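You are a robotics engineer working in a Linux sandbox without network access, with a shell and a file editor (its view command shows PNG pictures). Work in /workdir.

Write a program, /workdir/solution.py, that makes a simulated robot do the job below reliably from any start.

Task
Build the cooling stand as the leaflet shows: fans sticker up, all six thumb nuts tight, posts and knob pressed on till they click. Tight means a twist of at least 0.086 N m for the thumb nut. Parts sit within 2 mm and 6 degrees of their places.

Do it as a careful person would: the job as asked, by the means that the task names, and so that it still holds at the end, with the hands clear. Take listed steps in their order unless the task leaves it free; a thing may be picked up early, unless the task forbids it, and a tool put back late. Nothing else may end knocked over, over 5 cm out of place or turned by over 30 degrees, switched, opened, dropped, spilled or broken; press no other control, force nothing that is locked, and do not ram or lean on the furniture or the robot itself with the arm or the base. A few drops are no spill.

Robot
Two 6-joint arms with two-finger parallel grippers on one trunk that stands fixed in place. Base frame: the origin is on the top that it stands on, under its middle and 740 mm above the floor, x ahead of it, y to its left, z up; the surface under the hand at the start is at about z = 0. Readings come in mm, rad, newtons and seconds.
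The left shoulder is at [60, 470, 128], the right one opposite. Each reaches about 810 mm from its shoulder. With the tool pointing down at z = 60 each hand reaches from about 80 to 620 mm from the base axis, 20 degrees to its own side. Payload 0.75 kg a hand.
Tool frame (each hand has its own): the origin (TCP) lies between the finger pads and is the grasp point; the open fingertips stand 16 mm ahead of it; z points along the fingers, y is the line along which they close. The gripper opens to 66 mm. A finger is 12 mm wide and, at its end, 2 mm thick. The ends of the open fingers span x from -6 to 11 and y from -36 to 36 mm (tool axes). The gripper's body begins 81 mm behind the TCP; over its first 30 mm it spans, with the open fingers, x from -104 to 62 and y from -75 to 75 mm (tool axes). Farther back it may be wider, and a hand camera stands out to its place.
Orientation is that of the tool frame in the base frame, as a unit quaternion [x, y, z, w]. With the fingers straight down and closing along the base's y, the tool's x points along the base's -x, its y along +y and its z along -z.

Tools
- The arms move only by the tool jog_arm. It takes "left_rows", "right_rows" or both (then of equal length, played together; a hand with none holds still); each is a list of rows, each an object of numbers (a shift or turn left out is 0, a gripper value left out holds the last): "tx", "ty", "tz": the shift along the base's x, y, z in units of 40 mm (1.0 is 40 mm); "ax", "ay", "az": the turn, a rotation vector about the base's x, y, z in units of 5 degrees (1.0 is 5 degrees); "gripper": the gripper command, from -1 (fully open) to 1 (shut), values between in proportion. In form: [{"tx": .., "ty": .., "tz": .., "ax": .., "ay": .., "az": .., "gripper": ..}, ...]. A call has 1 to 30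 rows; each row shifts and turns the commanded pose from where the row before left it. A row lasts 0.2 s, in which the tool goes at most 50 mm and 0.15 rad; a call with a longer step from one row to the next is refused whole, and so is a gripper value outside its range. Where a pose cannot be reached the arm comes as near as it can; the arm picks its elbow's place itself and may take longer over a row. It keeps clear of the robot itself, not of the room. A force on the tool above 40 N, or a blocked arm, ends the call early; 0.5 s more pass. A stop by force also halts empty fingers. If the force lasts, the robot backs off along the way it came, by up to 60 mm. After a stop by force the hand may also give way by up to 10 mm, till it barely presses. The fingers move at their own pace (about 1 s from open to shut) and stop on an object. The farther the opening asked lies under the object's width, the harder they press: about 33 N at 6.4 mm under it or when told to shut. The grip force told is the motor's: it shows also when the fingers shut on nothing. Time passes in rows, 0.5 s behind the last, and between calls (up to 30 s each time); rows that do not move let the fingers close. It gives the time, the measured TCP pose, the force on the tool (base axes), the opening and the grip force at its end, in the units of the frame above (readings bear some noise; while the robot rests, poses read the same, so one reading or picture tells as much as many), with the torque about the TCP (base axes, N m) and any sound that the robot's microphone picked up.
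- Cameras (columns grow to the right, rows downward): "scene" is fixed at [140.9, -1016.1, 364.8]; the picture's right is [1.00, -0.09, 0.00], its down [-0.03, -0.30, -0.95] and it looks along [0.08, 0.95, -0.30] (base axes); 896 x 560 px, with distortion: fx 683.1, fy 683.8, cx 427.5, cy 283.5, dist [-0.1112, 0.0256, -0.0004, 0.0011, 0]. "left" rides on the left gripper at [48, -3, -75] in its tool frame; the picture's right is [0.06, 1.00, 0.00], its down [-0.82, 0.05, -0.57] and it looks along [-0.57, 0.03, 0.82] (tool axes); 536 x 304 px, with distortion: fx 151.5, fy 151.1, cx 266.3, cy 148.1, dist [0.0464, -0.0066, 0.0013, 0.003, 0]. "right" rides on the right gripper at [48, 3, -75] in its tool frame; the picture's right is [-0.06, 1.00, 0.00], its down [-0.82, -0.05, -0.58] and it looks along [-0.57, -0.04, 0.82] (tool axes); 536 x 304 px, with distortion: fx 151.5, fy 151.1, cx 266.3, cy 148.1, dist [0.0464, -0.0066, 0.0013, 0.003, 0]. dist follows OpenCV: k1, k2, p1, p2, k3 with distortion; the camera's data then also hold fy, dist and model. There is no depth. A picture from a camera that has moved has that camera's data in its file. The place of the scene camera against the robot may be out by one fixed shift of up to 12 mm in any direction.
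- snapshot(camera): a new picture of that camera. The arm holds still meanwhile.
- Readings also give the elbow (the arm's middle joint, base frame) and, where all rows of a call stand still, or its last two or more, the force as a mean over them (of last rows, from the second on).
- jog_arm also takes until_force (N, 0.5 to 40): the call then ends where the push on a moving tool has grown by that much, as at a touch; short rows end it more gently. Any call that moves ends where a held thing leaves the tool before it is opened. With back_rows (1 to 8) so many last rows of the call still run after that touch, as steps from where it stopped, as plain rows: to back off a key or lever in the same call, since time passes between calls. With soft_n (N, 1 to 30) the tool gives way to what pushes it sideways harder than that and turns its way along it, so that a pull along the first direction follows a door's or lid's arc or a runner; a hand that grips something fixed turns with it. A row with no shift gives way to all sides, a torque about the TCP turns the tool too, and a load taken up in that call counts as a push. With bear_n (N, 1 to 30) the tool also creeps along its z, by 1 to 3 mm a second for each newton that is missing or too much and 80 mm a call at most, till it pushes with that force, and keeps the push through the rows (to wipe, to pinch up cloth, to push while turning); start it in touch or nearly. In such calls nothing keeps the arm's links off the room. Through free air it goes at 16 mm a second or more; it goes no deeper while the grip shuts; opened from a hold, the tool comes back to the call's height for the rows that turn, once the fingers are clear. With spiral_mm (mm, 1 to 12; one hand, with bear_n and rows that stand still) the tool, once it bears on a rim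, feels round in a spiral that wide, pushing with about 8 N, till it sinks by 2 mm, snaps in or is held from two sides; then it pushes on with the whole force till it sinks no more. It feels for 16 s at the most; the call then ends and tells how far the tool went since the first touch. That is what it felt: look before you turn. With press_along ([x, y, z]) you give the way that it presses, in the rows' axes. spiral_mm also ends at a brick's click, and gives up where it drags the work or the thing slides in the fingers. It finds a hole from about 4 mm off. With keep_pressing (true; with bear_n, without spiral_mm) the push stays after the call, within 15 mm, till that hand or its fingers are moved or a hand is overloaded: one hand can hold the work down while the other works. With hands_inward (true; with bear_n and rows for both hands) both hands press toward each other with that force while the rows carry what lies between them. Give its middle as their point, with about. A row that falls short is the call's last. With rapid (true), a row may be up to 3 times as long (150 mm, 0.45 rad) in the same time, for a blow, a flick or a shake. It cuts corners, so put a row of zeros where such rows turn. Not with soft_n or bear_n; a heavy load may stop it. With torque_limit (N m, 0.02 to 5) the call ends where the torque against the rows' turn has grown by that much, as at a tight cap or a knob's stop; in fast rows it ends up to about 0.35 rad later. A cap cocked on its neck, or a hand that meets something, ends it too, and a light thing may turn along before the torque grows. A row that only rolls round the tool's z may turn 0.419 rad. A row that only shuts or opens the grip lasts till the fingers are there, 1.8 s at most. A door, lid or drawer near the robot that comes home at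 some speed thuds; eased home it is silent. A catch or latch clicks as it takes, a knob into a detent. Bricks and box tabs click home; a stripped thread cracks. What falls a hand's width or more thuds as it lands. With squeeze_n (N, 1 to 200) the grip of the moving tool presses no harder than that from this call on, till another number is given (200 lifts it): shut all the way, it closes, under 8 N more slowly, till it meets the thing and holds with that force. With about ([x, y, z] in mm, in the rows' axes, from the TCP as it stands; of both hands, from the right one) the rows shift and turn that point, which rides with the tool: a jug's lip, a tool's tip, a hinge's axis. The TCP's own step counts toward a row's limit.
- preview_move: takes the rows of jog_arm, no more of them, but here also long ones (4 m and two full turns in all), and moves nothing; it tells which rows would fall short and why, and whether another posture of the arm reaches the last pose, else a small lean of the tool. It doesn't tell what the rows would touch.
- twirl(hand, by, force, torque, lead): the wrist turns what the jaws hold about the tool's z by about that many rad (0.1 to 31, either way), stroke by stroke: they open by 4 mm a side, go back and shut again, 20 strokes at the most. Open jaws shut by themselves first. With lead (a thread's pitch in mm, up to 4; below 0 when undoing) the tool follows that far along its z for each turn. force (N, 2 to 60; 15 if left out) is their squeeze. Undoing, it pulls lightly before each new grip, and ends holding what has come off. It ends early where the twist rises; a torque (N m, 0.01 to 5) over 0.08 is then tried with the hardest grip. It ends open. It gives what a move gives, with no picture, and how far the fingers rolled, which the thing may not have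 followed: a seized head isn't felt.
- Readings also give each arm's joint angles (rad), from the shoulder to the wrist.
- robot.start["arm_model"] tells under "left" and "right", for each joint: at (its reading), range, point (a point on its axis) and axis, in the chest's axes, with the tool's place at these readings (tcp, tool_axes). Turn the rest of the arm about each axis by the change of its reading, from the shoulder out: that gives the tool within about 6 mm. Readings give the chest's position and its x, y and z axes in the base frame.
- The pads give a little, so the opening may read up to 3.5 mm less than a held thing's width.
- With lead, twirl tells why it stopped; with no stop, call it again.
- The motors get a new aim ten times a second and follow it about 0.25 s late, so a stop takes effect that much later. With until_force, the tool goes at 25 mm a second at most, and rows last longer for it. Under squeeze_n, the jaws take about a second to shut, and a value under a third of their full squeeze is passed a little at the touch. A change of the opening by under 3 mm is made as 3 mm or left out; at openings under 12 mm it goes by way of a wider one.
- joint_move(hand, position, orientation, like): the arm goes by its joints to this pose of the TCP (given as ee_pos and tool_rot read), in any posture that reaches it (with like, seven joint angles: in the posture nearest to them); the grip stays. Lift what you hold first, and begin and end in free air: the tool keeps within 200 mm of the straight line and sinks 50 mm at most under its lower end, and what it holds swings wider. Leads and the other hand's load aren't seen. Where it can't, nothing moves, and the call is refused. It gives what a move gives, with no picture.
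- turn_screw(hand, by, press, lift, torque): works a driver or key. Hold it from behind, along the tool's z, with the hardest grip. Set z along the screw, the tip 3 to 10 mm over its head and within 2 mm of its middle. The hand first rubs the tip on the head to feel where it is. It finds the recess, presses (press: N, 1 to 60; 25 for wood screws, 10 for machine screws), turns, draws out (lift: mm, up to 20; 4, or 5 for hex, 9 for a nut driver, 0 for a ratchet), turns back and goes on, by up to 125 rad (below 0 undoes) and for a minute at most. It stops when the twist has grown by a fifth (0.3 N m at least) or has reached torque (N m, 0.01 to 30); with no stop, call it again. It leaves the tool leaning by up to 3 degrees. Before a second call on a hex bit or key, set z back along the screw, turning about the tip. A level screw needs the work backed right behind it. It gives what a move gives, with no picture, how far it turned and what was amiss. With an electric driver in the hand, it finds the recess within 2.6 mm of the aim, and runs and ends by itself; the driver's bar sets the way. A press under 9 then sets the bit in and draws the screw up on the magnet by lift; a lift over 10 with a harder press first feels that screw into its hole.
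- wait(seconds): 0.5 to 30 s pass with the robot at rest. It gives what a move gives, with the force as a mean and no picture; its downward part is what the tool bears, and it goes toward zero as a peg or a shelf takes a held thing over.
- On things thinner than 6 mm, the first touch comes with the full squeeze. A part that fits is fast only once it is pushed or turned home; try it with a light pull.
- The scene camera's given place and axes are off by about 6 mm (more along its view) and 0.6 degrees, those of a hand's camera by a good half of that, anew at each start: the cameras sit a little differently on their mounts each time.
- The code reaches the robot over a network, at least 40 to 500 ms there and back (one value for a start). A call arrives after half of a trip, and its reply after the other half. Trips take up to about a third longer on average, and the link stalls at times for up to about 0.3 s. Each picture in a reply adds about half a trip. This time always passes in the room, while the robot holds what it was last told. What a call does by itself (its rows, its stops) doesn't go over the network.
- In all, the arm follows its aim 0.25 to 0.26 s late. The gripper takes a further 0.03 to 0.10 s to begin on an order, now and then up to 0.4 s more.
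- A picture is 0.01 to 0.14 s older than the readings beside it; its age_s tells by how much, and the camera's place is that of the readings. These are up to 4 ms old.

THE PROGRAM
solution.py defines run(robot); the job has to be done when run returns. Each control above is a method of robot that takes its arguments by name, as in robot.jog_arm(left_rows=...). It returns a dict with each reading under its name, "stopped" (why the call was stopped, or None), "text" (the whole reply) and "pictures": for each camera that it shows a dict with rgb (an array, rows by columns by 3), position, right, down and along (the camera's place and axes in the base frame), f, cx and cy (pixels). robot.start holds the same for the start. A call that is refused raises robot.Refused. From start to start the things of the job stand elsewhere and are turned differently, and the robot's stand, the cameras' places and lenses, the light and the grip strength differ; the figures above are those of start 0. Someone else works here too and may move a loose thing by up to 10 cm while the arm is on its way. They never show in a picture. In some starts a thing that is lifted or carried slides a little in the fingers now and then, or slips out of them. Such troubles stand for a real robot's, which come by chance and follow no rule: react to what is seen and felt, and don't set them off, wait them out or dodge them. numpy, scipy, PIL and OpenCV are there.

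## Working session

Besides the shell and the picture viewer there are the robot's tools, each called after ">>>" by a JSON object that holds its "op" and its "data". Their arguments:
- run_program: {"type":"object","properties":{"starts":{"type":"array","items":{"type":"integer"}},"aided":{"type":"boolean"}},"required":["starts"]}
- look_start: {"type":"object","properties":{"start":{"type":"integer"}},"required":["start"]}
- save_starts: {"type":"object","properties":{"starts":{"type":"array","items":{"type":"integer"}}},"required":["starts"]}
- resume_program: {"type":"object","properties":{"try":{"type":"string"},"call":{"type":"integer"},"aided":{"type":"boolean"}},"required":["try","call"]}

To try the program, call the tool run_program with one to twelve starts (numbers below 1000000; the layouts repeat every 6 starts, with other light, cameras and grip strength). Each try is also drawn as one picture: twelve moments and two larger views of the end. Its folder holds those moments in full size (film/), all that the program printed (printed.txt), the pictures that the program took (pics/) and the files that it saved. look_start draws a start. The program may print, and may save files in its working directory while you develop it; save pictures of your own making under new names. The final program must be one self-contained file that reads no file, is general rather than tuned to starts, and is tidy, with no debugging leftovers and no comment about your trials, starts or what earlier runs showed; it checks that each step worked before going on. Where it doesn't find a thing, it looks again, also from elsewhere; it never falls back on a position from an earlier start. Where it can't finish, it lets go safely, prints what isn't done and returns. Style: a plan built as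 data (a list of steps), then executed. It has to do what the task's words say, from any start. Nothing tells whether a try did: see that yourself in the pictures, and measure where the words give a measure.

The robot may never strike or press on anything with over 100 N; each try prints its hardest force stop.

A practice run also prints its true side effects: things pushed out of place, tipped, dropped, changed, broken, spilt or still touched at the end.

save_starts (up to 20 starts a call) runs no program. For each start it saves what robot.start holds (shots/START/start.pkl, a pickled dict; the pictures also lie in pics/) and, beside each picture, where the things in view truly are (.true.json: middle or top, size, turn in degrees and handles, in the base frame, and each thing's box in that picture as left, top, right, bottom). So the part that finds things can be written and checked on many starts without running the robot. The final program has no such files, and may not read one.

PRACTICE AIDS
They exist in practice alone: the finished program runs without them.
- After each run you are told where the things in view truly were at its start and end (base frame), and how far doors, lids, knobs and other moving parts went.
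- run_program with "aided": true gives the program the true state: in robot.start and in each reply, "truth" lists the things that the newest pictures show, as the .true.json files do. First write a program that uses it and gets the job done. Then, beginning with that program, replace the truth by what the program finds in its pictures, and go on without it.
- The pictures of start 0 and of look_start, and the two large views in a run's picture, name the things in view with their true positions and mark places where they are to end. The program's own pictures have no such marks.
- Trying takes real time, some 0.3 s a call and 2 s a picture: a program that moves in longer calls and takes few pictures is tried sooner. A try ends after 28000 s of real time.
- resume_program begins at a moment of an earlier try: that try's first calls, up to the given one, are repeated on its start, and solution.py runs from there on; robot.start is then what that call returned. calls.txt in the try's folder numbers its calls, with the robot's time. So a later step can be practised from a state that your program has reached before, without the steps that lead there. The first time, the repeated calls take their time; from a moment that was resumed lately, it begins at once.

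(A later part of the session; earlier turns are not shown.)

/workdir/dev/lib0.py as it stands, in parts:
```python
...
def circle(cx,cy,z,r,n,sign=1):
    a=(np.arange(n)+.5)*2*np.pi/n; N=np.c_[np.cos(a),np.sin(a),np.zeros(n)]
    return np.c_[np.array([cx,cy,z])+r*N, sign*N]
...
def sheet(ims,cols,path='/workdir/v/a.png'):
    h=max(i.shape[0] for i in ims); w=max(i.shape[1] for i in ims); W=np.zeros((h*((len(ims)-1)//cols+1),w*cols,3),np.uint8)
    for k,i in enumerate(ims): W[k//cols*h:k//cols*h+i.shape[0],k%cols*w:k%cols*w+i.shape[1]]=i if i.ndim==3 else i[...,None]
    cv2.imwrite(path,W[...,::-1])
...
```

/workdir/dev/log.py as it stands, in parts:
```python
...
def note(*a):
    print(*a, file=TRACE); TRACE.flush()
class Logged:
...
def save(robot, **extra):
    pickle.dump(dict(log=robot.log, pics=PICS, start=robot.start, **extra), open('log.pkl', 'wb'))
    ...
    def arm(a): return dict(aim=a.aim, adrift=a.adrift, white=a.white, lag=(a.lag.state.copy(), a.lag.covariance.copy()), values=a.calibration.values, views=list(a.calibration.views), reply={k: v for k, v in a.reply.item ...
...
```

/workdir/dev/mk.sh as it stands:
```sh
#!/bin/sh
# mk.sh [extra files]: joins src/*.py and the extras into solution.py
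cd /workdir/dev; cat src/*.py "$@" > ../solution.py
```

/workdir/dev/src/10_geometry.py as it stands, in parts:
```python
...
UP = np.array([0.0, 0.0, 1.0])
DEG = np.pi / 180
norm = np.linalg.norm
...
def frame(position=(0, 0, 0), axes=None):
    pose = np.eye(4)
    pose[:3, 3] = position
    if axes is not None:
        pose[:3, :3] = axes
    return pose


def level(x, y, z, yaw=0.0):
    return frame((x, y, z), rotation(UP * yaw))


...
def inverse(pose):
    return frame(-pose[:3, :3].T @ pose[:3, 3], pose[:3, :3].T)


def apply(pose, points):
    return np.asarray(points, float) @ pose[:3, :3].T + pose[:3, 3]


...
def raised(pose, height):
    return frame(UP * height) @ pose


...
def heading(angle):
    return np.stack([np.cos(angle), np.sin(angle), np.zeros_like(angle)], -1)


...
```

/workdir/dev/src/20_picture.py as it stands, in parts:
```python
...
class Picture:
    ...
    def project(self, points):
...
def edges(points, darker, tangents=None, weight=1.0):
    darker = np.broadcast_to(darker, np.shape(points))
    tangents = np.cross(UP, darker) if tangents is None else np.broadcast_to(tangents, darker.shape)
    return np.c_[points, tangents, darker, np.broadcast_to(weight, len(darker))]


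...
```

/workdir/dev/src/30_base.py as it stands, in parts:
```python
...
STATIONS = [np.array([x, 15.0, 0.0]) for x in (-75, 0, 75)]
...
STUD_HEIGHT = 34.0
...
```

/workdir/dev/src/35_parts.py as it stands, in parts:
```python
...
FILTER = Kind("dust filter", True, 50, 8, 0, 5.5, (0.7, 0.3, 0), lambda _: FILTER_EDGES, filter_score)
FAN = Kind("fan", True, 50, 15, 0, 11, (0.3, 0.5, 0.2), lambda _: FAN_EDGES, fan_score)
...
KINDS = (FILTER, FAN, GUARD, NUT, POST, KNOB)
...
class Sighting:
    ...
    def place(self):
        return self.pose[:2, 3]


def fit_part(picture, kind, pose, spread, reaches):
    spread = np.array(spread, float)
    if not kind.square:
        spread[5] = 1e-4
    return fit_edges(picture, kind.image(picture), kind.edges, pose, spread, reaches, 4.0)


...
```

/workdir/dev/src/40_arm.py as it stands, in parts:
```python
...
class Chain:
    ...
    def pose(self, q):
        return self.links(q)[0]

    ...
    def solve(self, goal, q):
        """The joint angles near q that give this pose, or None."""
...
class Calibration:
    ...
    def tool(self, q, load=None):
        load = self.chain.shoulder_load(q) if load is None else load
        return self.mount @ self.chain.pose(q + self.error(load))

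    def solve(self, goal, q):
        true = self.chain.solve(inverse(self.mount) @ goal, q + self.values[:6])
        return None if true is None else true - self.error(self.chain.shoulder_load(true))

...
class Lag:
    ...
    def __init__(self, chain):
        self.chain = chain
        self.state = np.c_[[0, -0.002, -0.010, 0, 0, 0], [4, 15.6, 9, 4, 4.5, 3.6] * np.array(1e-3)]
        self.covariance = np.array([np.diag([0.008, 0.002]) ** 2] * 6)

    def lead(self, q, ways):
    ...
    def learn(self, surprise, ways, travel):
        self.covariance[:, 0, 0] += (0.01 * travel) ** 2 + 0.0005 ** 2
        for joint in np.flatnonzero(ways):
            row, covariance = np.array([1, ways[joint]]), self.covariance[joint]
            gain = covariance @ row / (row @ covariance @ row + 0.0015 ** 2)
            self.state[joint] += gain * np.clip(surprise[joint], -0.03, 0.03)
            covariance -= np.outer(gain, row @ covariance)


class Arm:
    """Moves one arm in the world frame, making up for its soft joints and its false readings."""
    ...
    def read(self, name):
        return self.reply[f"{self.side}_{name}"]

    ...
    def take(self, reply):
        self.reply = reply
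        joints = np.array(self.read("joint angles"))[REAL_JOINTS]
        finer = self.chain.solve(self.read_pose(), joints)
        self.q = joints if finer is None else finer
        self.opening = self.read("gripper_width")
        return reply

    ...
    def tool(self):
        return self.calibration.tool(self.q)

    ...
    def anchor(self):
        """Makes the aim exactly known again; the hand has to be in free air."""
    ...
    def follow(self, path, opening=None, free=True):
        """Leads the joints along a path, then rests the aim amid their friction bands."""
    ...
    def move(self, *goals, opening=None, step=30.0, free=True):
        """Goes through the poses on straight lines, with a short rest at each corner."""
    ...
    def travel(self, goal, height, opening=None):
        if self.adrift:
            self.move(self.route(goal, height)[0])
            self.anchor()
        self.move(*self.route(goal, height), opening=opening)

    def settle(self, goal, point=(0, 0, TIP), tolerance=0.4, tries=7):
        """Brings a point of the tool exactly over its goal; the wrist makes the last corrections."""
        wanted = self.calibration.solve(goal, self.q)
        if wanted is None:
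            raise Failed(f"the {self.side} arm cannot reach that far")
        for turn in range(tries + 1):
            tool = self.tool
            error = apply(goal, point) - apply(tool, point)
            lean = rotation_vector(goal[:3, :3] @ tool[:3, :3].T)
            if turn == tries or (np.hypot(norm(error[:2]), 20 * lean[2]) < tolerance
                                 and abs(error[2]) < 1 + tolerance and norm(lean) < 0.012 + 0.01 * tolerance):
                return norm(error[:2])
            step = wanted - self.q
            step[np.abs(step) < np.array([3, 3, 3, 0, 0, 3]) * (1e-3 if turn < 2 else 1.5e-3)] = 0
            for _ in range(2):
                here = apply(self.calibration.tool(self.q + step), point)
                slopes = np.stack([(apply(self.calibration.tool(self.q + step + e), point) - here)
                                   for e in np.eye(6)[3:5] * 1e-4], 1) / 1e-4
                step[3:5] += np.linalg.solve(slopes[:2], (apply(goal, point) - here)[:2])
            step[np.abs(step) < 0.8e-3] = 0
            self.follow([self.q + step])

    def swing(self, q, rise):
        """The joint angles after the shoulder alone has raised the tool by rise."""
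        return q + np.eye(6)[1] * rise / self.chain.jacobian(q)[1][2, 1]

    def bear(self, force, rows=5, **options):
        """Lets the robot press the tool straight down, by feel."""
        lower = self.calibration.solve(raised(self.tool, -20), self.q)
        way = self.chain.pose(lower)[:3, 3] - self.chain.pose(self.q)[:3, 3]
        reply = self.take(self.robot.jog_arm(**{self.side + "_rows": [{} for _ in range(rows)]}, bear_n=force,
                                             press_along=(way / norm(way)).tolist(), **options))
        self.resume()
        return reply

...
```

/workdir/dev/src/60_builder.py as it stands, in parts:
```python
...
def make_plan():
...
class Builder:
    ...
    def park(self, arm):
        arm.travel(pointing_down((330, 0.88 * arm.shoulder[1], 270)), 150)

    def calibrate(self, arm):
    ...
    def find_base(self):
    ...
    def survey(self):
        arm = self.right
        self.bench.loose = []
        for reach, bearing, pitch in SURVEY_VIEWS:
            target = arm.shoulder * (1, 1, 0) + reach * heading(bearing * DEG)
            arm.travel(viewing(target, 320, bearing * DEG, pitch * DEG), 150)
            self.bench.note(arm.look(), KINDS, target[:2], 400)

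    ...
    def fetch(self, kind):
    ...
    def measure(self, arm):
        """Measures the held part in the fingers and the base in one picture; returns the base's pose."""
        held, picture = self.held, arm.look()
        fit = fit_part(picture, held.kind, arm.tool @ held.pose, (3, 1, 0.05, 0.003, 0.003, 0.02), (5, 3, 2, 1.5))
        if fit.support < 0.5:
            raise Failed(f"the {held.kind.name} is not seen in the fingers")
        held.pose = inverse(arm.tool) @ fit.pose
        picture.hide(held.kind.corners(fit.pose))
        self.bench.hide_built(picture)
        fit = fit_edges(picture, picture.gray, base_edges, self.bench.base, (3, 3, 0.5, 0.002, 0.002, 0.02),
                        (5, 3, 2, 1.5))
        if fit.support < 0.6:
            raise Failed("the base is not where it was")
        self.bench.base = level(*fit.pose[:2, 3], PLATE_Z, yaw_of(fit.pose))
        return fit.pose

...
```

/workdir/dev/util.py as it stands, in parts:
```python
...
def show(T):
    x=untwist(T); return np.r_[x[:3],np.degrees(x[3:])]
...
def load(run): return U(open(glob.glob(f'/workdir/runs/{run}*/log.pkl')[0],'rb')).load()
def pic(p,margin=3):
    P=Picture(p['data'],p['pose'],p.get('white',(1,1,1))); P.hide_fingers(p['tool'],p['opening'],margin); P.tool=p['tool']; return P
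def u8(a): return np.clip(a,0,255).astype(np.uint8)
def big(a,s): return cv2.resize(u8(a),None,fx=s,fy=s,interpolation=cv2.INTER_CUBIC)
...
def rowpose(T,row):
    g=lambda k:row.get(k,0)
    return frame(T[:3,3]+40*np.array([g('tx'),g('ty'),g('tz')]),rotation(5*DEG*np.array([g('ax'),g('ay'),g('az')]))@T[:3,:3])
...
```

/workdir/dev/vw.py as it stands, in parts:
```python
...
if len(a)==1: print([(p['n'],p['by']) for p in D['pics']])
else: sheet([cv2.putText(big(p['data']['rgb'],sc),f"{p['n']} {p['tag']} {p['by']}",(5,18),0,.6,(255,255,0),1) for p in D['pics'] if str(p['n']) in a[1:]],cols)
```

```bash
cd /workdir; cat runs/013_start1/trace.txt | grep -v settle | sed 's/right_//g; s/stopped in row [0-9]* (right hand): //; s/; the commanded pose is now the measured one//; s/the right tool went since the first touch/went/' | cut -c1-260 | tail -n +2; echo; grep -A8 "^fan 2" runs/013_start0/trace.txt | head -12 | cut -c1-200
```

```text
dust filter 1 39
  grasp left dust filter [210.23 105.66   7.07] [284.04   0.  ]
   grip 65 0 -> 48.9 28.0 tool [209.99 105.64  17.66]
   grip 71 66 -> 65.9 0.1 tool [99.93 75.33 18.02]
  grasp right dust filter [100.  75.   8.] [5.78 0.  ]
   grip 82 0 -> 48.9 27.7 tool [98.19 73.85 19.12]
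   measure 85 held [-0.8   0.85 11.16  0.39 -0.03 -0.15] base [ 252.79 -206.62   27.55    0.04   -0.04  -87.4 ]
   measure 93 held [-0.78  0.87 11.19  0.37  0.13 -0.09] base [ 252.76 -206.73   27.59    0.03   -0.05  -87.34]
   bear 102 8 {'stopped': 'it sank and bears again, or is held from two sides', 't': 209.9, 'wrist_force': [-2.2, -2.9, 0.4], 'mean force': [1.39, 1.83, 11.58], 'moment': [0.07, -0.25, -0.04], 'gripper_width': 48.9, 'grip_force': 28.5, 'went': [-0.8, -0.5, -35
   short -0.34874905957792635
   grip 103 66 -> 65.9 0.1 tool [ 264.51 -131.81   46.5 ]
dust filter 2 105
  grasp right dust filter [ 91.14 -30.2    6.84] [ 34.58 -15.  ]
   grip 119 0 -> 48.9 27.9 tool [ 94.88 -27.3   20.33]
   measure 122 held [  1.43   0.81  13.2    0.27 -15.29   0.32] base [ 253.08 -206.45   27.91    0.05   -0.01  -87.28]
   measure 130 held [  1.41   0.82  13.21   0.29 -15.24   0.21] base [ 253.07 -206.6    28.12    0.02    0.01  -87.3 ]
   bear 139 8 {'stopped': 'it sank and bears again, or is held from two sides', 't': 272.3, 'wrist_force': [-2.6, -0.6, -0.2], 'mean force': [-3.23, -2.32, 10.75], 'moment': [0.06, -0.26, 0.01], 'gripper_width': 48.9, 'grip_force': 27.7, 'went': [-0.2, 0.7, -3
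   short -1.6012975612792033
   grip 140 66 -> 65.9 0.0 tool [ 268.77 -200.09   46.89]
dust filter 3 142
  grasp left dust filter [306.62 111.13   6.61] [270.69   0.  ]
   grip 152 0 -> 48.9 27.9 tool [306.07 109.78  19.3 ]
   grip 158 66 -> 65.9 0.1 tool [100.38  43.18  19.91]
  grasp right dust filter [100.  45.   8.] [ 5.38 -8.  ]
   grip 167 0 -> 48.9 27.6 tool [101.79  43.8   19.79]
   measure 170 held [ 0.71  0.85 12.02 -0.   -7.86 -0.12] base [ 253.46 -206.12   28.15    0.03    0.01  -87.29]
   measure 178 held [ 0.71  0.88 12.05  0.01 -7.74 -0.09] base [ 254.06 -206.17   28.09    0.01    0.    -87.29]
   bear 187 8 {'t': 373.9, 'wrist_force': [-0.1, -1.6, 15.9], 'mean force': [-2.4, -2.5, 14.61], 'moment': [-0.12, 0.31, 0.08], 'gripper_width': 48.9, 'grip_force': 28.1, 'went': [1.1, 1.5, -1.9]}
   short 32.41295068941858
  FAILED 187 the dust filter did not go over its studs
dust filter 3 189
   measure 193 held [ 0.06  0.83 11.94  0.04 -7.83 -0.22] base [ 253.86 -206.19   28.12    0.01    0.    -87.38]
   measure 201 held [ 0.06  0.66 11.92  0.07 -7.92 -0.66] base [ 253.46 -206.17   28.26    0.02    0.01  -87.28]
   bear 204 8 {'stopped': 'it sank and bears again, or is held from two sides', 't': 410.6, 'wrist_force': [-0.6, -1.6, -0.9], 'mean force': [-1.67, -3.11, 12.96], 'moment': [0.22, -0.12, -0.01], 'gripper_width': 48.9, 'grip_force': 28.3, 'went': [-0.7, -0.8, 
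   short -2.521212522602596
   grip 205 66 -> 65.9 0.0 tool [ 274.78 -280.33   45.49]
fan 1 207
  grasp right fan [175.55  -7.31  13.63] [80.12  0.  ]
   grip 219 0 -> 48.9 28.5 tool [174.79  -6.69  20.52]
   measure 222 held [ 1.71  0.78  5.54 -0.39  0.15  0.13] base [ 253.03 -206.19   27.63   -0.     -0.01  -87.25]
   measure 230 held [ 1.69  0.81  5.55 -0.38  0.24  0.11] base [ 253.09 -206.19   27.62   -0.     -0.01  -87.23]
   bear 233 8 {'t': 469.3, 'wrist_force': [-6.4, -5.9, 11.9], 'mean force': [-4.52, -6.41, 13.86], 'moment': [-0.69, 0.11, -0.18], 'gripper_width': 49.0, 'grip_force': 28.2, 'went': [-0.1, 0.3, -0.9]}
   short 25.001704757334352
  FAILED 233 the fan did not go over its studs
fan 1 235
   measure 239 held [ 1.23  0.83  5.56 -0.4   0.34  0.21] base [ 252.82 -206.2    27.64   -0.01   -0.01  -87.26]
   measure 243 held [ 1.25  0.89  5.57 -0.42  0.45  0.27] base [ 252.91 -206.2    27.78   -0.01   -0.01  -87.3 ]
   bear 252 8 {'stopped': 'it sank and bears again, or is held from two sides', 't': 497.7, 'wrist_force': [-1.6, -3.2, -0.7], 'mean force': [-4.29, -6.61, 8.04], 'moment': [0.19, -0.36, 0.01], 'gripper_width': 48.9, 'grip_force': 28.1, 'went': [0.1, 0.4, -18.
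   short -0.8974098764606282
   grip 253 66 -> 65.9 0.0 tool [ 265.24 -128.62   55.65]
fan 2 255
  grasp right fan [411.29 -23.35  13.36] [15.17  8.  ]
   grip 266 0 -> 48.9 28.1 tool [408.25 -24.4   20.64]
   measure 269 held [-1.28  0.77  5.89  0.05  8.08  0.13] base [ 253.08 -206.08   27.76   -0.03   -0.03  -87.38]
   measure 277 held [-1.27  0.78  5.9   0.05  8.14  0.18] base [ 253.   -206.44   27.7    -0.03   -0.03  -87.4 ]
   bear 286 8 {'t': 565.6, 'wrist_force': [1.1, 1.9, 18.4], 'mean force': [0.05, -0.12, 14.06], 'moment': [-0.24, 0.56, 0.18], 'gripper_width': 48.9, 'grip_force': 27.3, 'went': [0.6, 1.2, -0.7]}
   short 25.463479100023747
  FAILED 286 the fan did not go over its studs
fan 2 288
   measure 292 held [-1.58  0.78  5.92  0.02  7.92  0.03] base [ 253.1  -206.1    27.93   -0.01   -0.04  -87.41]
   measure 296 held [-1.57  0.8   5.9  -0.02  7.75 -0.01] base [ 253.11 -207.     27.94   -0.02   -0.03  -87.38]
   bear 305 8 {'t': 608.5, 'wrist_force': [-8.2, -9.2, 21.3], 'mean force': [-2.51, -1.72, 13.03], 'moment': [-0.59, 0.36, 0.08], 'gripper_width': 48.9, 'grip_force': 27.7, 'went': [0.0, 0.0, -0.6]}
   short -1.0754869431011187
   grip 306 66 -> 65.9 0.0 tool [ 270.57 -208.31   48.12]
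fan 3 308
  grasp right fan [252.56  -6.27  13.41] [13.63  0.  ]
   grip 317 0 -> 48.9 28.0 tool [251.48  -5.8   20.44]
   measure 320 held [-0.49  0.83  5.45  0.15 -0.03 -0.07] base [ 254.53 -206.3    28.22    0.03    0.    -87.29]
   measure 328 held [-0.53  0.82  5.46  0.15  0.   -0.02] base [ 253.43 -206.18   27.96    0.     -0.01  -87.32]
   bear 335 8 {'t': 672.3, 'wrist_force': [1.6, -0.2, 11.8], 'mean force': [-0.89, 0.42, 13.32], 'moment': [-0.16, 0.16, 0.13], 'gripper_width': 48.9, 'grip_force': 27.8, 'went': [0.0, 0.0, -0.5]}
   short -0.35057474755709706
   grip 336 66 -> 65.9 0.1 tool [ 271.81 -280.53   55.36]
finger guard 1 338
  grasp right finger guard [ 344.39 -429.26   10.96] [353.   0.]
   grip 347 0 -> 48.9 28.0 tool [ 344.16 -429.28   22.16]
   measure 350 held [ 0.77  0.87 10.18  0.06 -0.11  0.08] base [ 253.05 -206.27   27.61   -0.01   -0.02  -87.27]
   measure 355 held [ 0.86  0.92 10.19  0.06 -0.08  0.09] base [ 253.02 -206.1    27.34   -0.     -0.03  -87.19]
   bear 359 8 {'t': 725.3, 'wrist_force': [-9.3, -15.2, 14.2], 'mean force': [-5.17, -8.3, 13.46], 'moment': [0.05, -0.01, 0.22], 'gripper_width': 48.9, 'grip_force': 28.2, 'went': [0.0, 0.0, -0.2]}
   short -0.28028796683041435
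   grip 360 66 -> 65.9 0.1 tool [ 267.64 -129.59   60.29]
finger guard 2 362
  grasp right finger guard [ 262.26 -419.03   12.02] [352.91   0.  ]
   grip 371 0 -> 48.9 28.1 tool [ 260.96 -419.08   22.22]
   measure 374 held [-1.11  0.91 10.24 -0.19  0.02 -0.32] base [ 253.26 -206.14   27.95   -0.01   -0.04  -87.33]
   measure 382 held [-1.11  0.91 10.26 -0.2   0.12 -0.4 ] base [ 253.27 -206.7    27.86   -0.03   -0.04  -87.34]
   bear 391 8 {'stopped': 'it sank and bears again, or is held from two sides', 't': 782.2, 'wrist_force': [0.4, 0.9, 4.3], 'mean force': [-1.61, 1.06, 13.76], 'moment': [-0.03, 0.03, -0.03], 'gripper_width': 48.9, 'grip_force': 28.0, 'went': [-0.5, -0.2, -7.6
   short -0.5704321384511957
   grip 392 66 -> 65.9 0.0 tool [ 269.51 -206.37   66.74]
finger guard 3 394
  grasp right finger guard [ 425.38 -439.09   10.91] [352.98   8.  ]
   grip 407 0 -> 48.9 27.4 tool [ 423.5  -439.02   22.14]
   measure 410 held [-0.39  1.02 10.32  0.01  8.34 -0.64] base [ 253.69 -206.32   28.01    0.     -0.    -87.34]
   measure 417 held [-0.25  1.15 10.31  0.06  8.4  -0.21] base [ 253.7  -206.46   28.     -0.     -0.    -87.32]
   bear 420 8 {'stopped': 'it sank and bears again, or is held from two sides', 't': 831.0, 'wrist_force': [-0.6, -1.4, 1.8], 'mean force': [-3.15, -0.46, 14.09], 'moment': [0.14, -0.07, 0.02], 'gripper_width': 48.9, 'grip_force': 27.9, 'went': [-0.1, 0.0, -6.
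   short 0.7610455661470326
   grip 421 66 -> 65.9 0.0 tool [ 270.61 -280.31   68.09]
thumb nut 1 423
  grasp right thumb nut [ 371.8  -242.65   12.16] [36.1  0. ]
   grip 434 0 -> 13.6 28.1 tool [ 371.84 -242.23   19.34]
  FAILED 437 the thumb nut is not seen in the fingers
thumb nut 1 439
  FAILED 441 the thumb nut is not seen in the fingers
thumb nut 1 443
   measure 445 held [0.85 0.73 7.34 0.1  0.22 0.  ] base [ 252.85 -206.5    27.73   -0.02   -0.02  -87.31]
  FAILED 453 the thumb nut is not seen in the fingers
thumb nut 1 455
  FAILED 457 the thumb nut is not seen in the fingers

fan 2 234
  grasp right fan [412.48 -20.91  13.98] [89.42  8.  ]
   settle 241 0.57 dz 0.51 lean [-0.16  0.03  0.03]
   settle 244 0.05 dz 0.81 lean [-0.14  0.07  0.01]
   grip 245 0 -> 48.8 33.0 tool [412.06 -23.3   21.69]
  FAILED 248 the fan is not seen in the fingers
fan 2 250
  FAILED 252 the fan is not seen in the fingers
fan 2 254
  FAILED 256 the fan is not seen in the fingers
fan 2 258
  FAILED 260 the fan is not seen in the fingers
```

```bash
cd /workdir/dev; cat > vc.py <<'E'
# vc.py run:n ... : crops round the fingertips with the held model drawn
from util import *
ims=[]; C={}; K={k.name:k for k in KINDS}; s=4; half=60
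for a in sys.argv[1:]:
    if a[0]=='h': half=int(a[1:]); s=240//half; continue
    run,ns=a.split(':'); D=C.setdefault(run,None) or load(run); C[run]=D
    for p in D['pics']:
        if str(p['n']) in ns.split(','):
            P=pic(p); c=apply(p['tool'],(0,0,12)); u,v=np.round(P.project(c)).astype(int)
            g=cv2.copyMakeBorder(u8(P.rgb*1.3),100,100,100,100,0); im=big(g[100+v-half:100+v+half,100+u-half:100+u+half],s)
            if p['held']:
                k=K[p['held'][0]]; T=p['tool']@p['held'][1]
                for x in P.project(apply(T,k.edges(apply(inverse(T),P.pose[:3,3]))[:,:3])): cv2.circle(im,(int((x[0]-u+half+.5)*s),int((x[1]-v+half+.5)*s)),1,(0,255,0),-1)
            ims.append(cv2.putText(im,f"{p['n']} {p['tag']} {p['by']}",(5,18),0,.6,(255,255,0),1))
sheet(ims,3)
E
python vc.py 013_start0:238,239,248 h30 013_start1:437,445,453 ; grep measure ../runs/013_start0/trace.txt | cut -c1-140; grep settle ../runs/013_start1/trace.txt | sed -n 5,40p | awk '{printf "%s:%s/%s ", $2,$3,$5}'
```

```text
   measure 52 held [-1.59 -0.77 12.27  0.21  8.44  0.14] base [ 269.28 -197.82   28.02    0.02   -0.02  -83.62]
   measure 60 held [-1.61 -0.77 12.3   0.23  8.62  0.16] base [ 268.99 -197.89   28.02    0.02   -0.01  -83.59]
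   measure 120 held [ 0.13 -0.47  9.96  0.16  0.15  0.15] base [ 269.32 -197.62   28.25   -0.04    0.01  -83.5 ]
   measure 128 held [ 0.12 -0.5   9.99  0.18  0.3   0.13] base [ 269.25 -197.92   28.13   -0.05    0.01  -83.47]
   measure 191 held [-0.57 -0.57 11.76  0.14  0.13 -0.33] base [ 269.4  -197.6    27.93   -0.01   -0.01  -83.56]
   measure 197 held [-0.57 -0.59 11.78  0.14  0.25 -0.3 ] base [ 269.48 -197.69   27.82   -0.03   -0.02  -83.57]
   measure 217 held [-0.25 -0.7   8.58 -0.22  0.47  0.1 ] base [ 269.7  -197.67   28.03    0.      0.    -83.56]
   measure 222 held [-0.25 -0.7   8.59 -0.21  0.5   0.12] base [ 269.33 -197.71   27.93   -0.     -0.    -83.55]
81:0.68/0.93 92:0.96/-1.12 100:0.6/0.51 114:0.78/0.51 118:0.91/0.63 129:0.82/0.64 137:0.04/1.55 150:0.73/1.55 151:0.78/0.93 156:0.94/-0.59 165:0.34/0.13 166:0.74/0.35 177:0.66/-0.03 185:0.86/0.76 200:1.03/1.28 202:0.18/0.35 214:0.12/-0.99 218:0.69/0.24 229:0.28/-1.5 231:0.01/-1.1 242:0.22/0.17 250:0.39/0.39 264:0.61/0.73 265:0.63/-0.24 276:1.32/-0.55 284:0.62/-0.19 295:0.25/-0.0 303:0.33/0.21 315:0.71/1.69 316:0.71/-0.04 327:0.21/1.74 333:0.2/0.71 345:0.36/-0.18 346:0.65/-0.04 354:0.19/-0.57 357:0.05/0.38 
```

View /workdir/v/a.png

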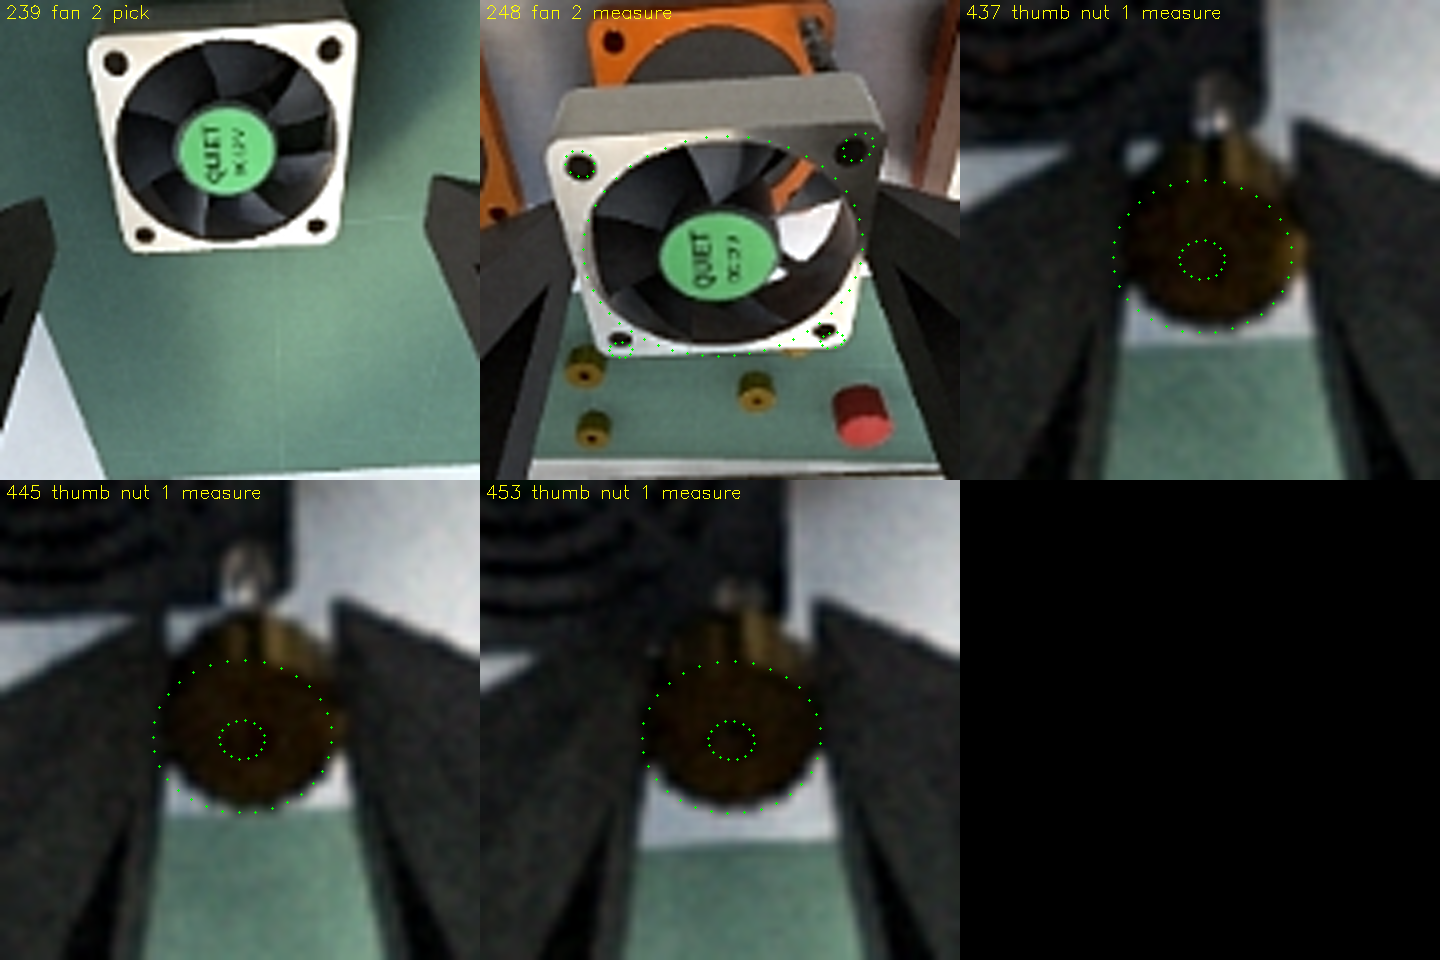

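```bash
cd /workdir/dev; cat > a36.py <<'E'
from util import *
D=load('013_start0')
for p in D['pics']:
    if p['n'] in (248,252):
        P=pic(p); T=p['tool']@p['held'][1]
        f=fit_part(P,FAN,T,(4,1,4,.02,.15,.03),(7,5,3,2,1.5)); print(show(inverse(T)@f.pose),f.support)
D=load('013_start1')
class Rb: start=D['start']
a=Arm(Rb,'right'); aim=a.chain.home; q0=a.q
for l in D['log']:
    if l['name']=='joint_move' and l['k']['hand']=='right': aim=frame(l['k']['position'],Rotation.from_quat(l['k']['orientation']).as_matrix()); a.take(l['r']); q0=a.q
    if l['name']=='jog_arm' and 'right_rows' in l['k']:
        A=[]
        for r in l['k']['right_rows']: aim=rowpose(aim,r); A.append(aim)
        a.take(l['r'])
        if 268<=l['n']<=284 or 85<=l['n']<=100:
            qa=a.chain.solve(A[-2],a.q); qp=a.chain.solve(A[-1],a.q)
            print(l['n'],l['where'][2][:6],'push',((qa-qp)*1e3).round(0),'park-q0',((qp-q0)*1e3).round(0),'moved',((a.q-q0)*1e3).round(1),l['r']['right_ee_pos'])
        q0=a.q
E
python a36.py
```

```text
[ 1.31 -0.59 -2.61  0.01  3.27 -0.24] 0.9736842105263158
[ 1.28 -0.56 -2.59 -0.05  3.24 -0.23] 0.9736842105263158
86 settle push [ 3. 18. 10. -5.  0.  4.] park-q0 [ 24.   8.  -2. -31. -39.  46.] moved [ 17.5  15.2   7.2 -21.  -33.6  32.2] [263.8, -119.8, 85.3]
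87 settle push [ -2. -18.  10.  -0.   0.  -4.] park-q0 [  4. -10.  -4.  -9.  -7.  12.] moved [-1.3 -0.8  3.5 -1.3 -8.5 -2.3] [264.8, -119.7, 84.7]
88 settle push [ 0. -0. 10. -5. -0.  0.] park-q0 [  7.  -7.  -6. -15.   1.  15.] moved [ 0.1 -1.3  6.8 -3.3 -0.6  0.1] [264.2, -121.7, 83.3]
89 settle push [-0. -0.  0. -5.  0. -0.] park-q0 [  7.  -7. -12. -12.   2.  15.] moved [ 2.2  0.3 -0.8 -2.3  0.9  3.3] [263.8, -121.4, 83.4]
90 settle push [-2.  0. -0.  5.  0. -4.] park-q0 [  2.  -7. -12.  -4.   3.  10.] moved [-2.9  0.  -1.3  9.2  1.4  1.6] [263.5, -121.0, 83.8]
91 settle push [-0. -0.  0. -4.  1. -4.] park-q0 [  6.  -7. -12. -19.   3.   6.] moved [ 0.3 -1.5  2.5 -5.1 -3.9 -7.5] [264.2, -121.4, 83.7]
92 settle push [-0. -0.  0. -4.  1. -0.] park-q0 [  6.  -7. -12. -15.   6.  13.] moved [-0.2  0.  -0.4  0.   0.4 -0.2] [264.3, -121.4, 83.8]
94 settle push [ -3. -19.   0.   5.   1.   0.] park-q0 [  3. -10. -13.  -9.  10.  13.] moved [-3.  -1.9 -0.9  4.9  3.9 -2.3] [264.4, -121.9, 84.8]
95 settle push [-0. -0.  0. -4.  1. -0.] park-q0 [  6.  -8. -12. -14.   6.  13.] moved [ 0.  -0.1 -0.2 -0.   0.3  0. ] [264.4, -121.9, 84.9]
96 settle push [-0. -0.  0. -4.  1. -0.] park-q0 [  6.  -8. -12. -15.   6.  13.] moved [0. 0. 0. 0. 0. 0.] [264.4, -121.9, 84.9]
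97 settle push [-0. -0.  0. -5.  1. -0.] park-q0 [  6.  -8. -12. -15.   7.  13.] moved [ 0.1 -0.4  0.6 -0.  -0.2  0.1] [264.3, -122.0, 84.9]
98 settle push [-0. -0.  0. -5.  1. -0.] park-q0 [  6.  -8. -12. -16.   7.  13.] moved [ 0.4  0.5 -1.4 -5.1  8.1  1.3] [264.3, -123.4, 85.0]
99 settle push [ 0. -0. -0.  4. -1.  0.] park-q0 [  6.  -8. -12. -10.  -1.  13.] moved [-0.3 -1.   0.5  1.7 -1.8 -1.1] [264.3, -123.1, 85.3]
100 settle push [ 0.  0. -0.  5. -1.  0.] park-q0 [  6.  -8. -12. -11.  -0.  13.] moved [ 0.7 -0.4  0.1  0.7 -6.   0.3] [264.6, -121.9, 85.5]
268 move push [-3. 17.  8.  4. -2. -4.] park-q0 [  -95.  -811.  1071.   204.  -263. -1531.] moved [  -98.5  -795.4  1073.9   201.7  -257.5 -1530.2] [270.4, -199.8, 95.2]
270 settle push [-0. 17.  8.  4. -2. -4.] park-q0 [  5.  -8.  17.   7. -48. -12.] moved [ -0.4  10.8  22.   10.  -45.8 -19.4] [270.8, -198.4, 86.5]
271 settle push [ 0. -0. -0. -4.  0.  4.] park-q0 [  4. -17.  -4.  -2.  -4.  11.] moved [ 1.5  0.6 -1.4 -6.  -3.8 11.7] [271.9, -197.9, 86.7]
272 settle push [ 0. -0. -0.  4.  2.  0.] park-q0 [  4. -18.  -4.   3.   2.   2.] moved [1.7 0.3 0.1 2.2 1.3 1.9] [271.0, -197.5, 86.6]
273 settle push [-0.  0. -0. -4.  2. -4.] park-q0 [  4. -18.  -4.  -3.   2.  -4.] moved [ 4.3 -1.2  0.3 -5.   5.2 -5.3] [269.6, -197.9, 86.7]
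274 settle push [-3. -0.  0.  4. -2.  0.] park-q0 [ -3. -17.  -4.   6.  -3.   2.] moved [-4.6  0.2 -0.7  7.5  0.6  1.3] [270.1, -197.9, 87.0]
275 settle push [-0. -0. -0. -4. -0. -0.] park-q0 [  3. -18.  -4.  -6.  -3.   2.] moved [  4.5  -0.3  -0.4 -10.6   0.3   6.1] [270.1, -198.1, 87.0]
276 settle push [-3.  0.  0.  4. -0. -4.] park-q0 [ -4. -18.  -4.  10.  -3.  -6.] moved [-2.4 -0.9  1.   8.  -1.7 -6.9] [269.9, -197.7, 87.2]
278 settle push [-3.  0. -0.  4.  2. -4.] park-q0 [ -4. -18.  -3.   3.  -3.  -2.] moved [-3.2 -0.2  0.2  0.5  0.4 -3.4] [270.6, -198.4, 87.2]
279 settle push [-0. -0. -0. -4.  2. -0.] park-q0 [ -0. -17.  -4.  -1.  -2.   1.] moved [-0.3 -0.4  0.9 -2.3 -2.5  0.8] [271.1, -198.6, 87.1]
280 settle push [-0. -0. -0. -0.  2.  0.] park-q0 [ -0. -17.  -4.   2.   0.   1.] moved [ 0.2  0.1 -0.4 -0.1  0.4  0.3] [271.1, -198.5, 87.2]
281 settle push [-0. -0. -0. -0.  2.  0.] park-q0 [ -0. -17.  -4.   2.   1.   1.] moved [-0.1  1.4 -2.2 -0.1  2.9  0.2] [271.2, -198.4, 87.3]
282 settle push [-0. -0. -0. -0.  2.  0.] park-q0 [ -0. -17.  -4.   2.   1.   1.] moved [ 0.  -0.2 -0.2 -0.   0.3  0.1] [271.2, -198.4, 87.4]
283 settle push [-0. -0. -0. -0.  2.  0.] park-q0 [ -0. -17.  -4.   2.   2.   1.] moved [ 0.1 -1.3  1.3  0.1 -2.1 -0.1] [271.2, -198.4, 87.5]
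284 settle push [-0. -0. -0. -0.  2.  0.] park-q0 [ -0. -17.  -4.   2.   4.   1.] moved [-0.1  1.1 -1.5 -0.1  2.4  0.2] [271.2, -198.4, 87.5]
```

```bash
cd /workdir/dev; python - <<'E'
p='src/40_arm.py'; s=open(p).read()
s=s.replace('''        self.covariance = np.array([np.diag([0.008, 0.002]) ** 2] * 6)
''','''        self.covariance = np.array([np.diag([0.008, 0.1 * band]) ** 2 for band in self.state[:, 1]])
''').replace("(row @ covariance @ row + 0.0015 ** 2)","(row @ covariance @ row + (0.002 if joint < 3 else 0.004) ** 2)")
s=s.replace('''    def bear(self, force, rows=5, **options):''','''    def bear(self, force, rows=({},) * 5, **options):''').replace('[{} for _ in range(rows)]}','list(rows)}')
s=s.replace("tolerance=0.4, tries=7","tolerance=0.5, tries=4")
open(p,'w').write(s)
p='src/60_builder.py'; s=open(p).read()
s=s.replace("(3, 1, 0.05, 0.003, 0.003, 0.02), (5, 3, 2, 1.5))","(3, 1, 2, 0.01, 0.1, 0.02), (7, 5, 3, 2, 1.5))")
open(p,'w').write(s)
E
cat > e7.py <<'E'
def run(robot):
    robot=Logged(robot); B=Builder(robot); BUILDER.append(B); plan=make_plan(); arm=B.right
    number=int(os.getcwd().split('start')[-1]); rng=np.random.default_rng(number); kind=(FILTER,FAN)[number%2]
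    try:
        B.park(B.left); B.find_base(); B.calibrate(B.right); B.survey()
        note('survey',robot.n,[(p.kind.name,p.place.round()) for p in B.bench.loose])
        for k in range(4):
            try: B.fetch(kind); break
            except Failed as f: note(f)
        for trial in range(20):
            method=trial%4; robot.tag=('trial',trial); base=B.bench.base
            touching=level(*STATIONS[trial//4%3][:2],STUD_HEIGHT+kind.height,np.pi/2)
            arm.travel(raised(base@touching@inverse(B.held.pose),6),0)
            base=B.measure(arm); a=rng.uniform(0,6.28)
            goal=base@touching@level(*(rng.uniform(0,1.8)*heading(a))[:2],0,rng.normal()*.3*DEG)@inverse(B.held.pose)
            arm.settle(arm.calibration.tool(arm.swing(arm.solve(goal),2.5)),apply(B.held.pose,-kind.height*UP))
            arm.follow([arm.swing(arm.q,goal[2,3]-arm.tool[2,3]-d) for d in (0,1.5)],free=False)
            base=B.measure(arm); err=show(inverse(base@touching)@arm.tool@B.held.pose); h0=B.held.pose.copy(); t0=arm.reply['t']; extra=''
            depth=lambda: goal[2,3]-arm.tool[2,3]
            arm.bear(5); d0=depth()
            if d0<4:
                if method==0: arm.bear(20,[{}]*10)
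                elif method==1: extra=arm.bear(10,spiral_mm=3)['stopped']
                elif method==2: extra=arm.bear(10,spiral_mm=5)['stopped']
                else:
                    for r in (1.5,2,2.5,3,3.5,4):
                        pts=np.r_[[[0,0,0]],r*heading(np.arange(9)*np.pi/4),[[0,0,0]]]
                        arm.bear(10,[dict(tx=float(x/40),ty=float(y/40)) for x,y,_ in np.diff(pts,axis=0)]); extra=r
                        if depth()>4: break
            d1=depth(); t1=arm.reply['t']
            arm.move(raised(goal,8),step=6,free=False); arm.anchor()
            b2=B.measure(arm)
            note('TRIAL',kind.name[-3:],method,'err',err[[0,1,2,3,4,5]],'e %.2f d0 %.1f d1 %.1f t %.0f'%(norm(err[:2]),d0,d1,t1-t0),'slid',show(inverse(h0)@B.held.pose)[[0,2,4]],'base',show(inverse(base)@b2)[[0,1,5]],str(extra)[33:70] if isinstance(extra,str) else extra)
    except Failed as f: note('FAILED',f); print(f)
    finally: save(robot)
E
./mk.sh log.py e7.py
```

```text
(no output)
```

>>> {"op": "run_program", "data": {"starts": [2,3,4,5], "aided": true}}

```text
start 2: the program ran to its end; ended at 478 s after 296 calls; force stops 0; side effects: cs filter0 is still touched; picture: runs/014_start2/film.png
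truly, at the start (base frame, mm): cooling stand base middle [224.0, -214.0, 31.0], turned -114.0 degrees; dust filter middle [226.0, 117.0, 4.0], turned -113.0 degrees; white fan middle [169.0, -1.0, 8.0], turned -70.0 degrees; finger guard middle [251.0, -436.0, 11.0], turned -89.0 degrees; dust filter middle [306.0, 90.0, 4.0], turned -90.0 degrees; white fan middle [280.0, -3.0, 8.0], turned -110.0 degrees; finger guard middle [333.0, -435.0, 11.0], turned -89.0 degrees; dust filter middle [398.0, 94.0, 4.0], turned -67.0 degrees; white fan middle [402.0, 0.0, 8.0], turned -80.0 degrees; finger guard middle [415.0, -433.0, 11.0], turned -89.0 degrees; thumb nut middle [435.0, -149.0, 6.0], turned 110.0 degrees; thumb nut middle [452.0, -238.0, 6.0], turned 88.0 degrees; thumb nut middle [390.0, -130.0, 6.0], turned 100.0 degrees; thumb nut middle [406.0, -192.0, 6.0], turned 102.0 degrees; thumb nut middle [403.0, -256.0, 6.0], turned 105.0 degrees; thumb nut middle [409.0, -315.0, 6.0], turned 128.0 degrees
truly, at the end (base frame, mm): cooling stand base middle [226.0, -223.0, 31.0], turned -116.0 degrees; dust filter middle [272.0, -162.0, 60.0], turned 154.0 degrees; white fan middle [169.0, -1.0, 8.0], turned -70.0 degrees; finger guard middle [251.0, -436.0, 11.0], turned -89.0 degrees; dust filter middle [303.0, 91.0, 4.0], turned -89.0 degrees; white fan middle [280.0, -3.0, 8.0], turned -110.0 degrees; finger guard middle [333.0, -435.0, 11.0], turned -89.0 degrees; dust filter middle [398.0, 94.0, 4.0], turned -67.0 degrees; white fan middle [402.0, 0.0, 8.0], turned -80.0 degrees; finger guard middle [415.0, -433.0, 11.0], turned -89.0 degrees; thumb nut middle [435.0, -149.0, 6.0], turned 110.0 degrees; thumb nut middle [452.0, -238.0, 6.0], turned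 88.0 degrees; thumb nut middle [390.0, -130.0, 6.0], turned 100.0 degrees; thumb nut middle [406.0, -192.0, 6.0], turned 102.0 degrees; thumb nut middle [403.0, -256.0, 6.0], turned 105.0 degrees; thumb nut middle [409.0, -315.0, 6.0], turned 128.0 degrees
the base is not where it was

start 3: the program ran to its end; ended at 363 s after 262 calls; force stops 0; side effects: cs fan1 is still touched; picture: runs/014_start3/film.png
truly, at the start (base frame, mm): cooling stand base middle [241.0, -199.0, 31.0], turned -90.0 degrees; dust filter middle [115.0, -49.0, 4.0], turned -105.0 degrees; white fan middle [110.0, -134.0, 8.0], turned -82.0 degrees; finger guard middle [179.0, -389.0, 11.0], turned -95.0 degrees; dust filter middle [203.0, 118.0, 4.0], turned -91.0 degrees; white fan middle [275.0, 5.0, 8.0], turned -96.0 degrees; finger guard middle [260.0, -395.0, 11.0], turned -95.0 degrees; dust filter middle [472.0, 73.0, 4.0], turned -76.0 degrees; white fan middle [387.0, -6.0, 8.0], turned -94.0 degrees; finger guard middle [342.0, -402.0, 11.0], turned -95.0 degrees; thumb nut middle [403.0, -90.0, 6.0], turned 92.0 degrees; thumb nut middle [345.0, -140.0, 6.0], turned 78.0 degrees; thumb nut middle [351.0, -187.0, 6.0], turned 97.0 degrees; thumb nut middle [347.0, -268.0, 6.0], turned 122.0 degrees; thumb nut middle [415.0, -300.0, 6.0], turned 104.0 degrees; thumb nut middle [395.0, -208.0, 6.0], turned 99.0 degrees
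truly, at the end (base frame, mm): cooling stand base middle [240.0, -204.0, 31.0], turned -90.0 degrees; white fan middle [110.0, -134.0, 8.0], turned -82.0 degrees; finger guard middle [179.0, -389.0, 11.0], turned -95.0 degrees; dust filter middle [203.0, 118.0, 4.0], turned -91.0 degrees; white fan middle [253.0, -205.0, 71.0], turned 180.0 degrees; finger guard middle [260.0, -395.0, 11.0], turned -95.0 degrees; dust filter middle [472.0, 73.0, 4.0], turned -76.0 degrees; white fan middle [387.0, -6.0, 8.0], turned -94.0 degrees; finger guard middle [342.0, -402.0, 11.0], turned -95.0 degrees; thumb nut middle [403.0, -90.0, 6.0], turned 92.0 degrees; thumb nut middle [345.0, -140.0, 6.0], turned 78.0 degrees; thumb nut middle [351.0, -187.0, 6.0], turned 97.0 degrees; thumb nut middle [347.0, -268.0, 6.0], turned 122.0 degrees; thumb nut middle [415.0, -300.0, 6.0], turned 104.0 degrees; thumb nut middle [395.0, -208.0, 6.0], turned 99.0 degrees; rest post middle [192.0, -469.0, 24.0], turned 91.0 degrees

start 4: the program ran to its end; ended at 155 s after 74 calls; force stops 0; side effects: cs filter0 is still touched; picture: runs/014_start4/film.png
truly, at the start (base frame, mm): cooling stand base middle [248.0, -216.0, 31.0], turned -105.0 degrees; dust filter middle [151.0, 81.0, 4.0], turned -91.0 degrees; white fan middle [202.0, -13.0, 8.0], turned -84.0 degrees; finger guard middle [222.0, -420.0, 11.0], turned -94.0 degrees; dust filter middle [297.0, 93.0, 4.0], turned -76.0 degrees; white fan middle [279.0, 3.0, 8.0], turned -103.0 degrees; finger guard middle [304.0, -425.0, 11.0], turned -94.0 degrees; dust filter middle [435.0, 99.0, 4.0], turned -89.0 degrees; white fan middle [412.0, 1.0, 8.0], turned -78.0 degrees; finger guard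 middle [386.0, -431.0, 11.0], turned -94.0 degrees; thumb nut middle [434.0, -220.0, 6.0], turned 65.0 degrees; thumb nut middle [386.0, -138.0, 6.0], turned 104.0 degrees; thumb nut middle [388.0, -203.0, 6.0], turned 91.0 degrees; thumb nut middle [422.0, -281.0, 6.0], turned 82.0 degrees; thumb nut middle [386.0, -289.0, 6.0], turned 92.0 degrees; thumb nut middle [419.0, -331.0, 6.0], turned 111.0 degrees
truly, at the end (base frame, mm): cooling stand base middle [248.0, -223.0, 31.0], turned -106.0 degrees; dust filter middle [280.0, -153.0, 73.0], turned 165.0 degrees; white fan middle [202.0, -13.0, 8.0], turned -84.0 degrees; finger guard middle [222.0, -420.0, 11.0], turned -94.0 degrees; dust filter middle [297.0, 93.0, 4.0], turned -76.0 degrees; white fan middle [279.0, 3.0, 8.0], turned -103.0 degrees; finger guard middle [304.0, -425.0, 11.0], turned -94.0 degrees; dust filter middle [435.0, 99.0, 4.0], turned -89.0 degrees; white fan middle [412.0, 1.0, 8.0], turned -78.0 degrees; finger guard middle [386.0, -431.0, 11.0], turned -94.0 degrees; thumb nut middle [434.0, -220.0, 6.0], turned 65.0 degrees; thumb nut middle [386.0, -138.0, 6.0], turned 104.0 degrees; thumb nut middle [388.0, -203.0, 6.0], turned 91.0 degrees; thumb nut middle [422.0, -281.0, 6.0], turned 82.0 degrees; thumb nut middle [386.0, -289.0, 6.0], turned 92.0 degrees; thumb nut middle [419.0, -331.0, 6.0], turned 111.0 degrees
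the dust filter is not seen in the fingers

start 5: the program ran to its end; ended at 490 s after 289 calls; force stops 0; side effects: cs fan1 is still touched; picture: runs/014_start5/film.png
truly, at the start (base frame, mm): cooling stand base middle [224.0, -209.0, 31.0], turned -68.0 degrees; dust filter middle [226.0, 123.0, 4.0], turned -82.0 degrees; white fan middle [145.0, 2.0, 8.0], turned -95.0 degrees; finger guard middle [261.0, -418.0, 11.0], turned -90.0 degrees; dust filter middle [296.0, 97.0, 4.0], turned -87.0 degrees; white fan middle [313.0, -8.0, 8.0], turned -90.0 degrees; finger guard middle [343.0, -418.0, 11.0], turned -90.0 degrees; dust filter middle [382.0, 123.0, 4.0], turned -77.0 degrees; white fan middle [429.0, 4.0, 8.0], turned -90.0 degrees; finger guard middle [425.0, -418.0, 11.0], turned -90.0 degrees; thumb nut middle [400.0, -47.0, 6.0], turned 59.0 degrees; thumb nut middle [425.0, -213.0, 6.0], turned 72.0 degrees; thumb nut middle [377.0, -118.0, 6.0], turned 103.0 degrees; thumb nut middle [371.0, -240.0, 6.0], turned 125.0 degrees; thumb nut middle [402.0, -284.0, 6.0], turned 84.0 degrees; thumb nut middle [427.0, -353.0, 6.0], turned 55.0 degrees
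truly, at the end (base frame, mm): cooling stand base middle [224.0, -209.0, 31.0], turned -68.0 degrees; dust filter middle [226.0, 123.0, 4.0], turned -82.0 degrees; white fan middle [145.0, 2.0, 8.0], turned -95.0 degrees; finger guard middle [261.0, -418.0, 11.0], turned -90.0 degrees; dust filter middle [296.0, 97.0, 4.0], turned -87.0 degrees; white fan middle [235.0, -206.0, 70.0], turned -158.0 degrees; finger guard middle [343.0, -418.0, 11.0], turned -90.0 degrees; dust filter middle [382.0, 123.0, 4.0], turned -77.0 degrees; white fan middle [429.0, 4.0, 8.0], turned -90.0 degrees; finger guard middle [425.0, -418.0, 11.0], turned -90.0 degrees; thumb nut middle [400.0, -47.0, 6.0], turned 59.0 degrees; thumb nut middle [425.0, -213.0, 6.0], turned 72.0 degrees; thumb nut middle [377.0, -118.0, 6.0], turned 103.0 degrees; thumb nut middle [371.0, -240.0, 6.0], turned 125.0 degrees; thumb nut middle [402.0, -284.0, 6.0], turned 84.0 degrees; thumb nut middle [427.0, -353.0, 6.0], turned 55.0 degrees
```

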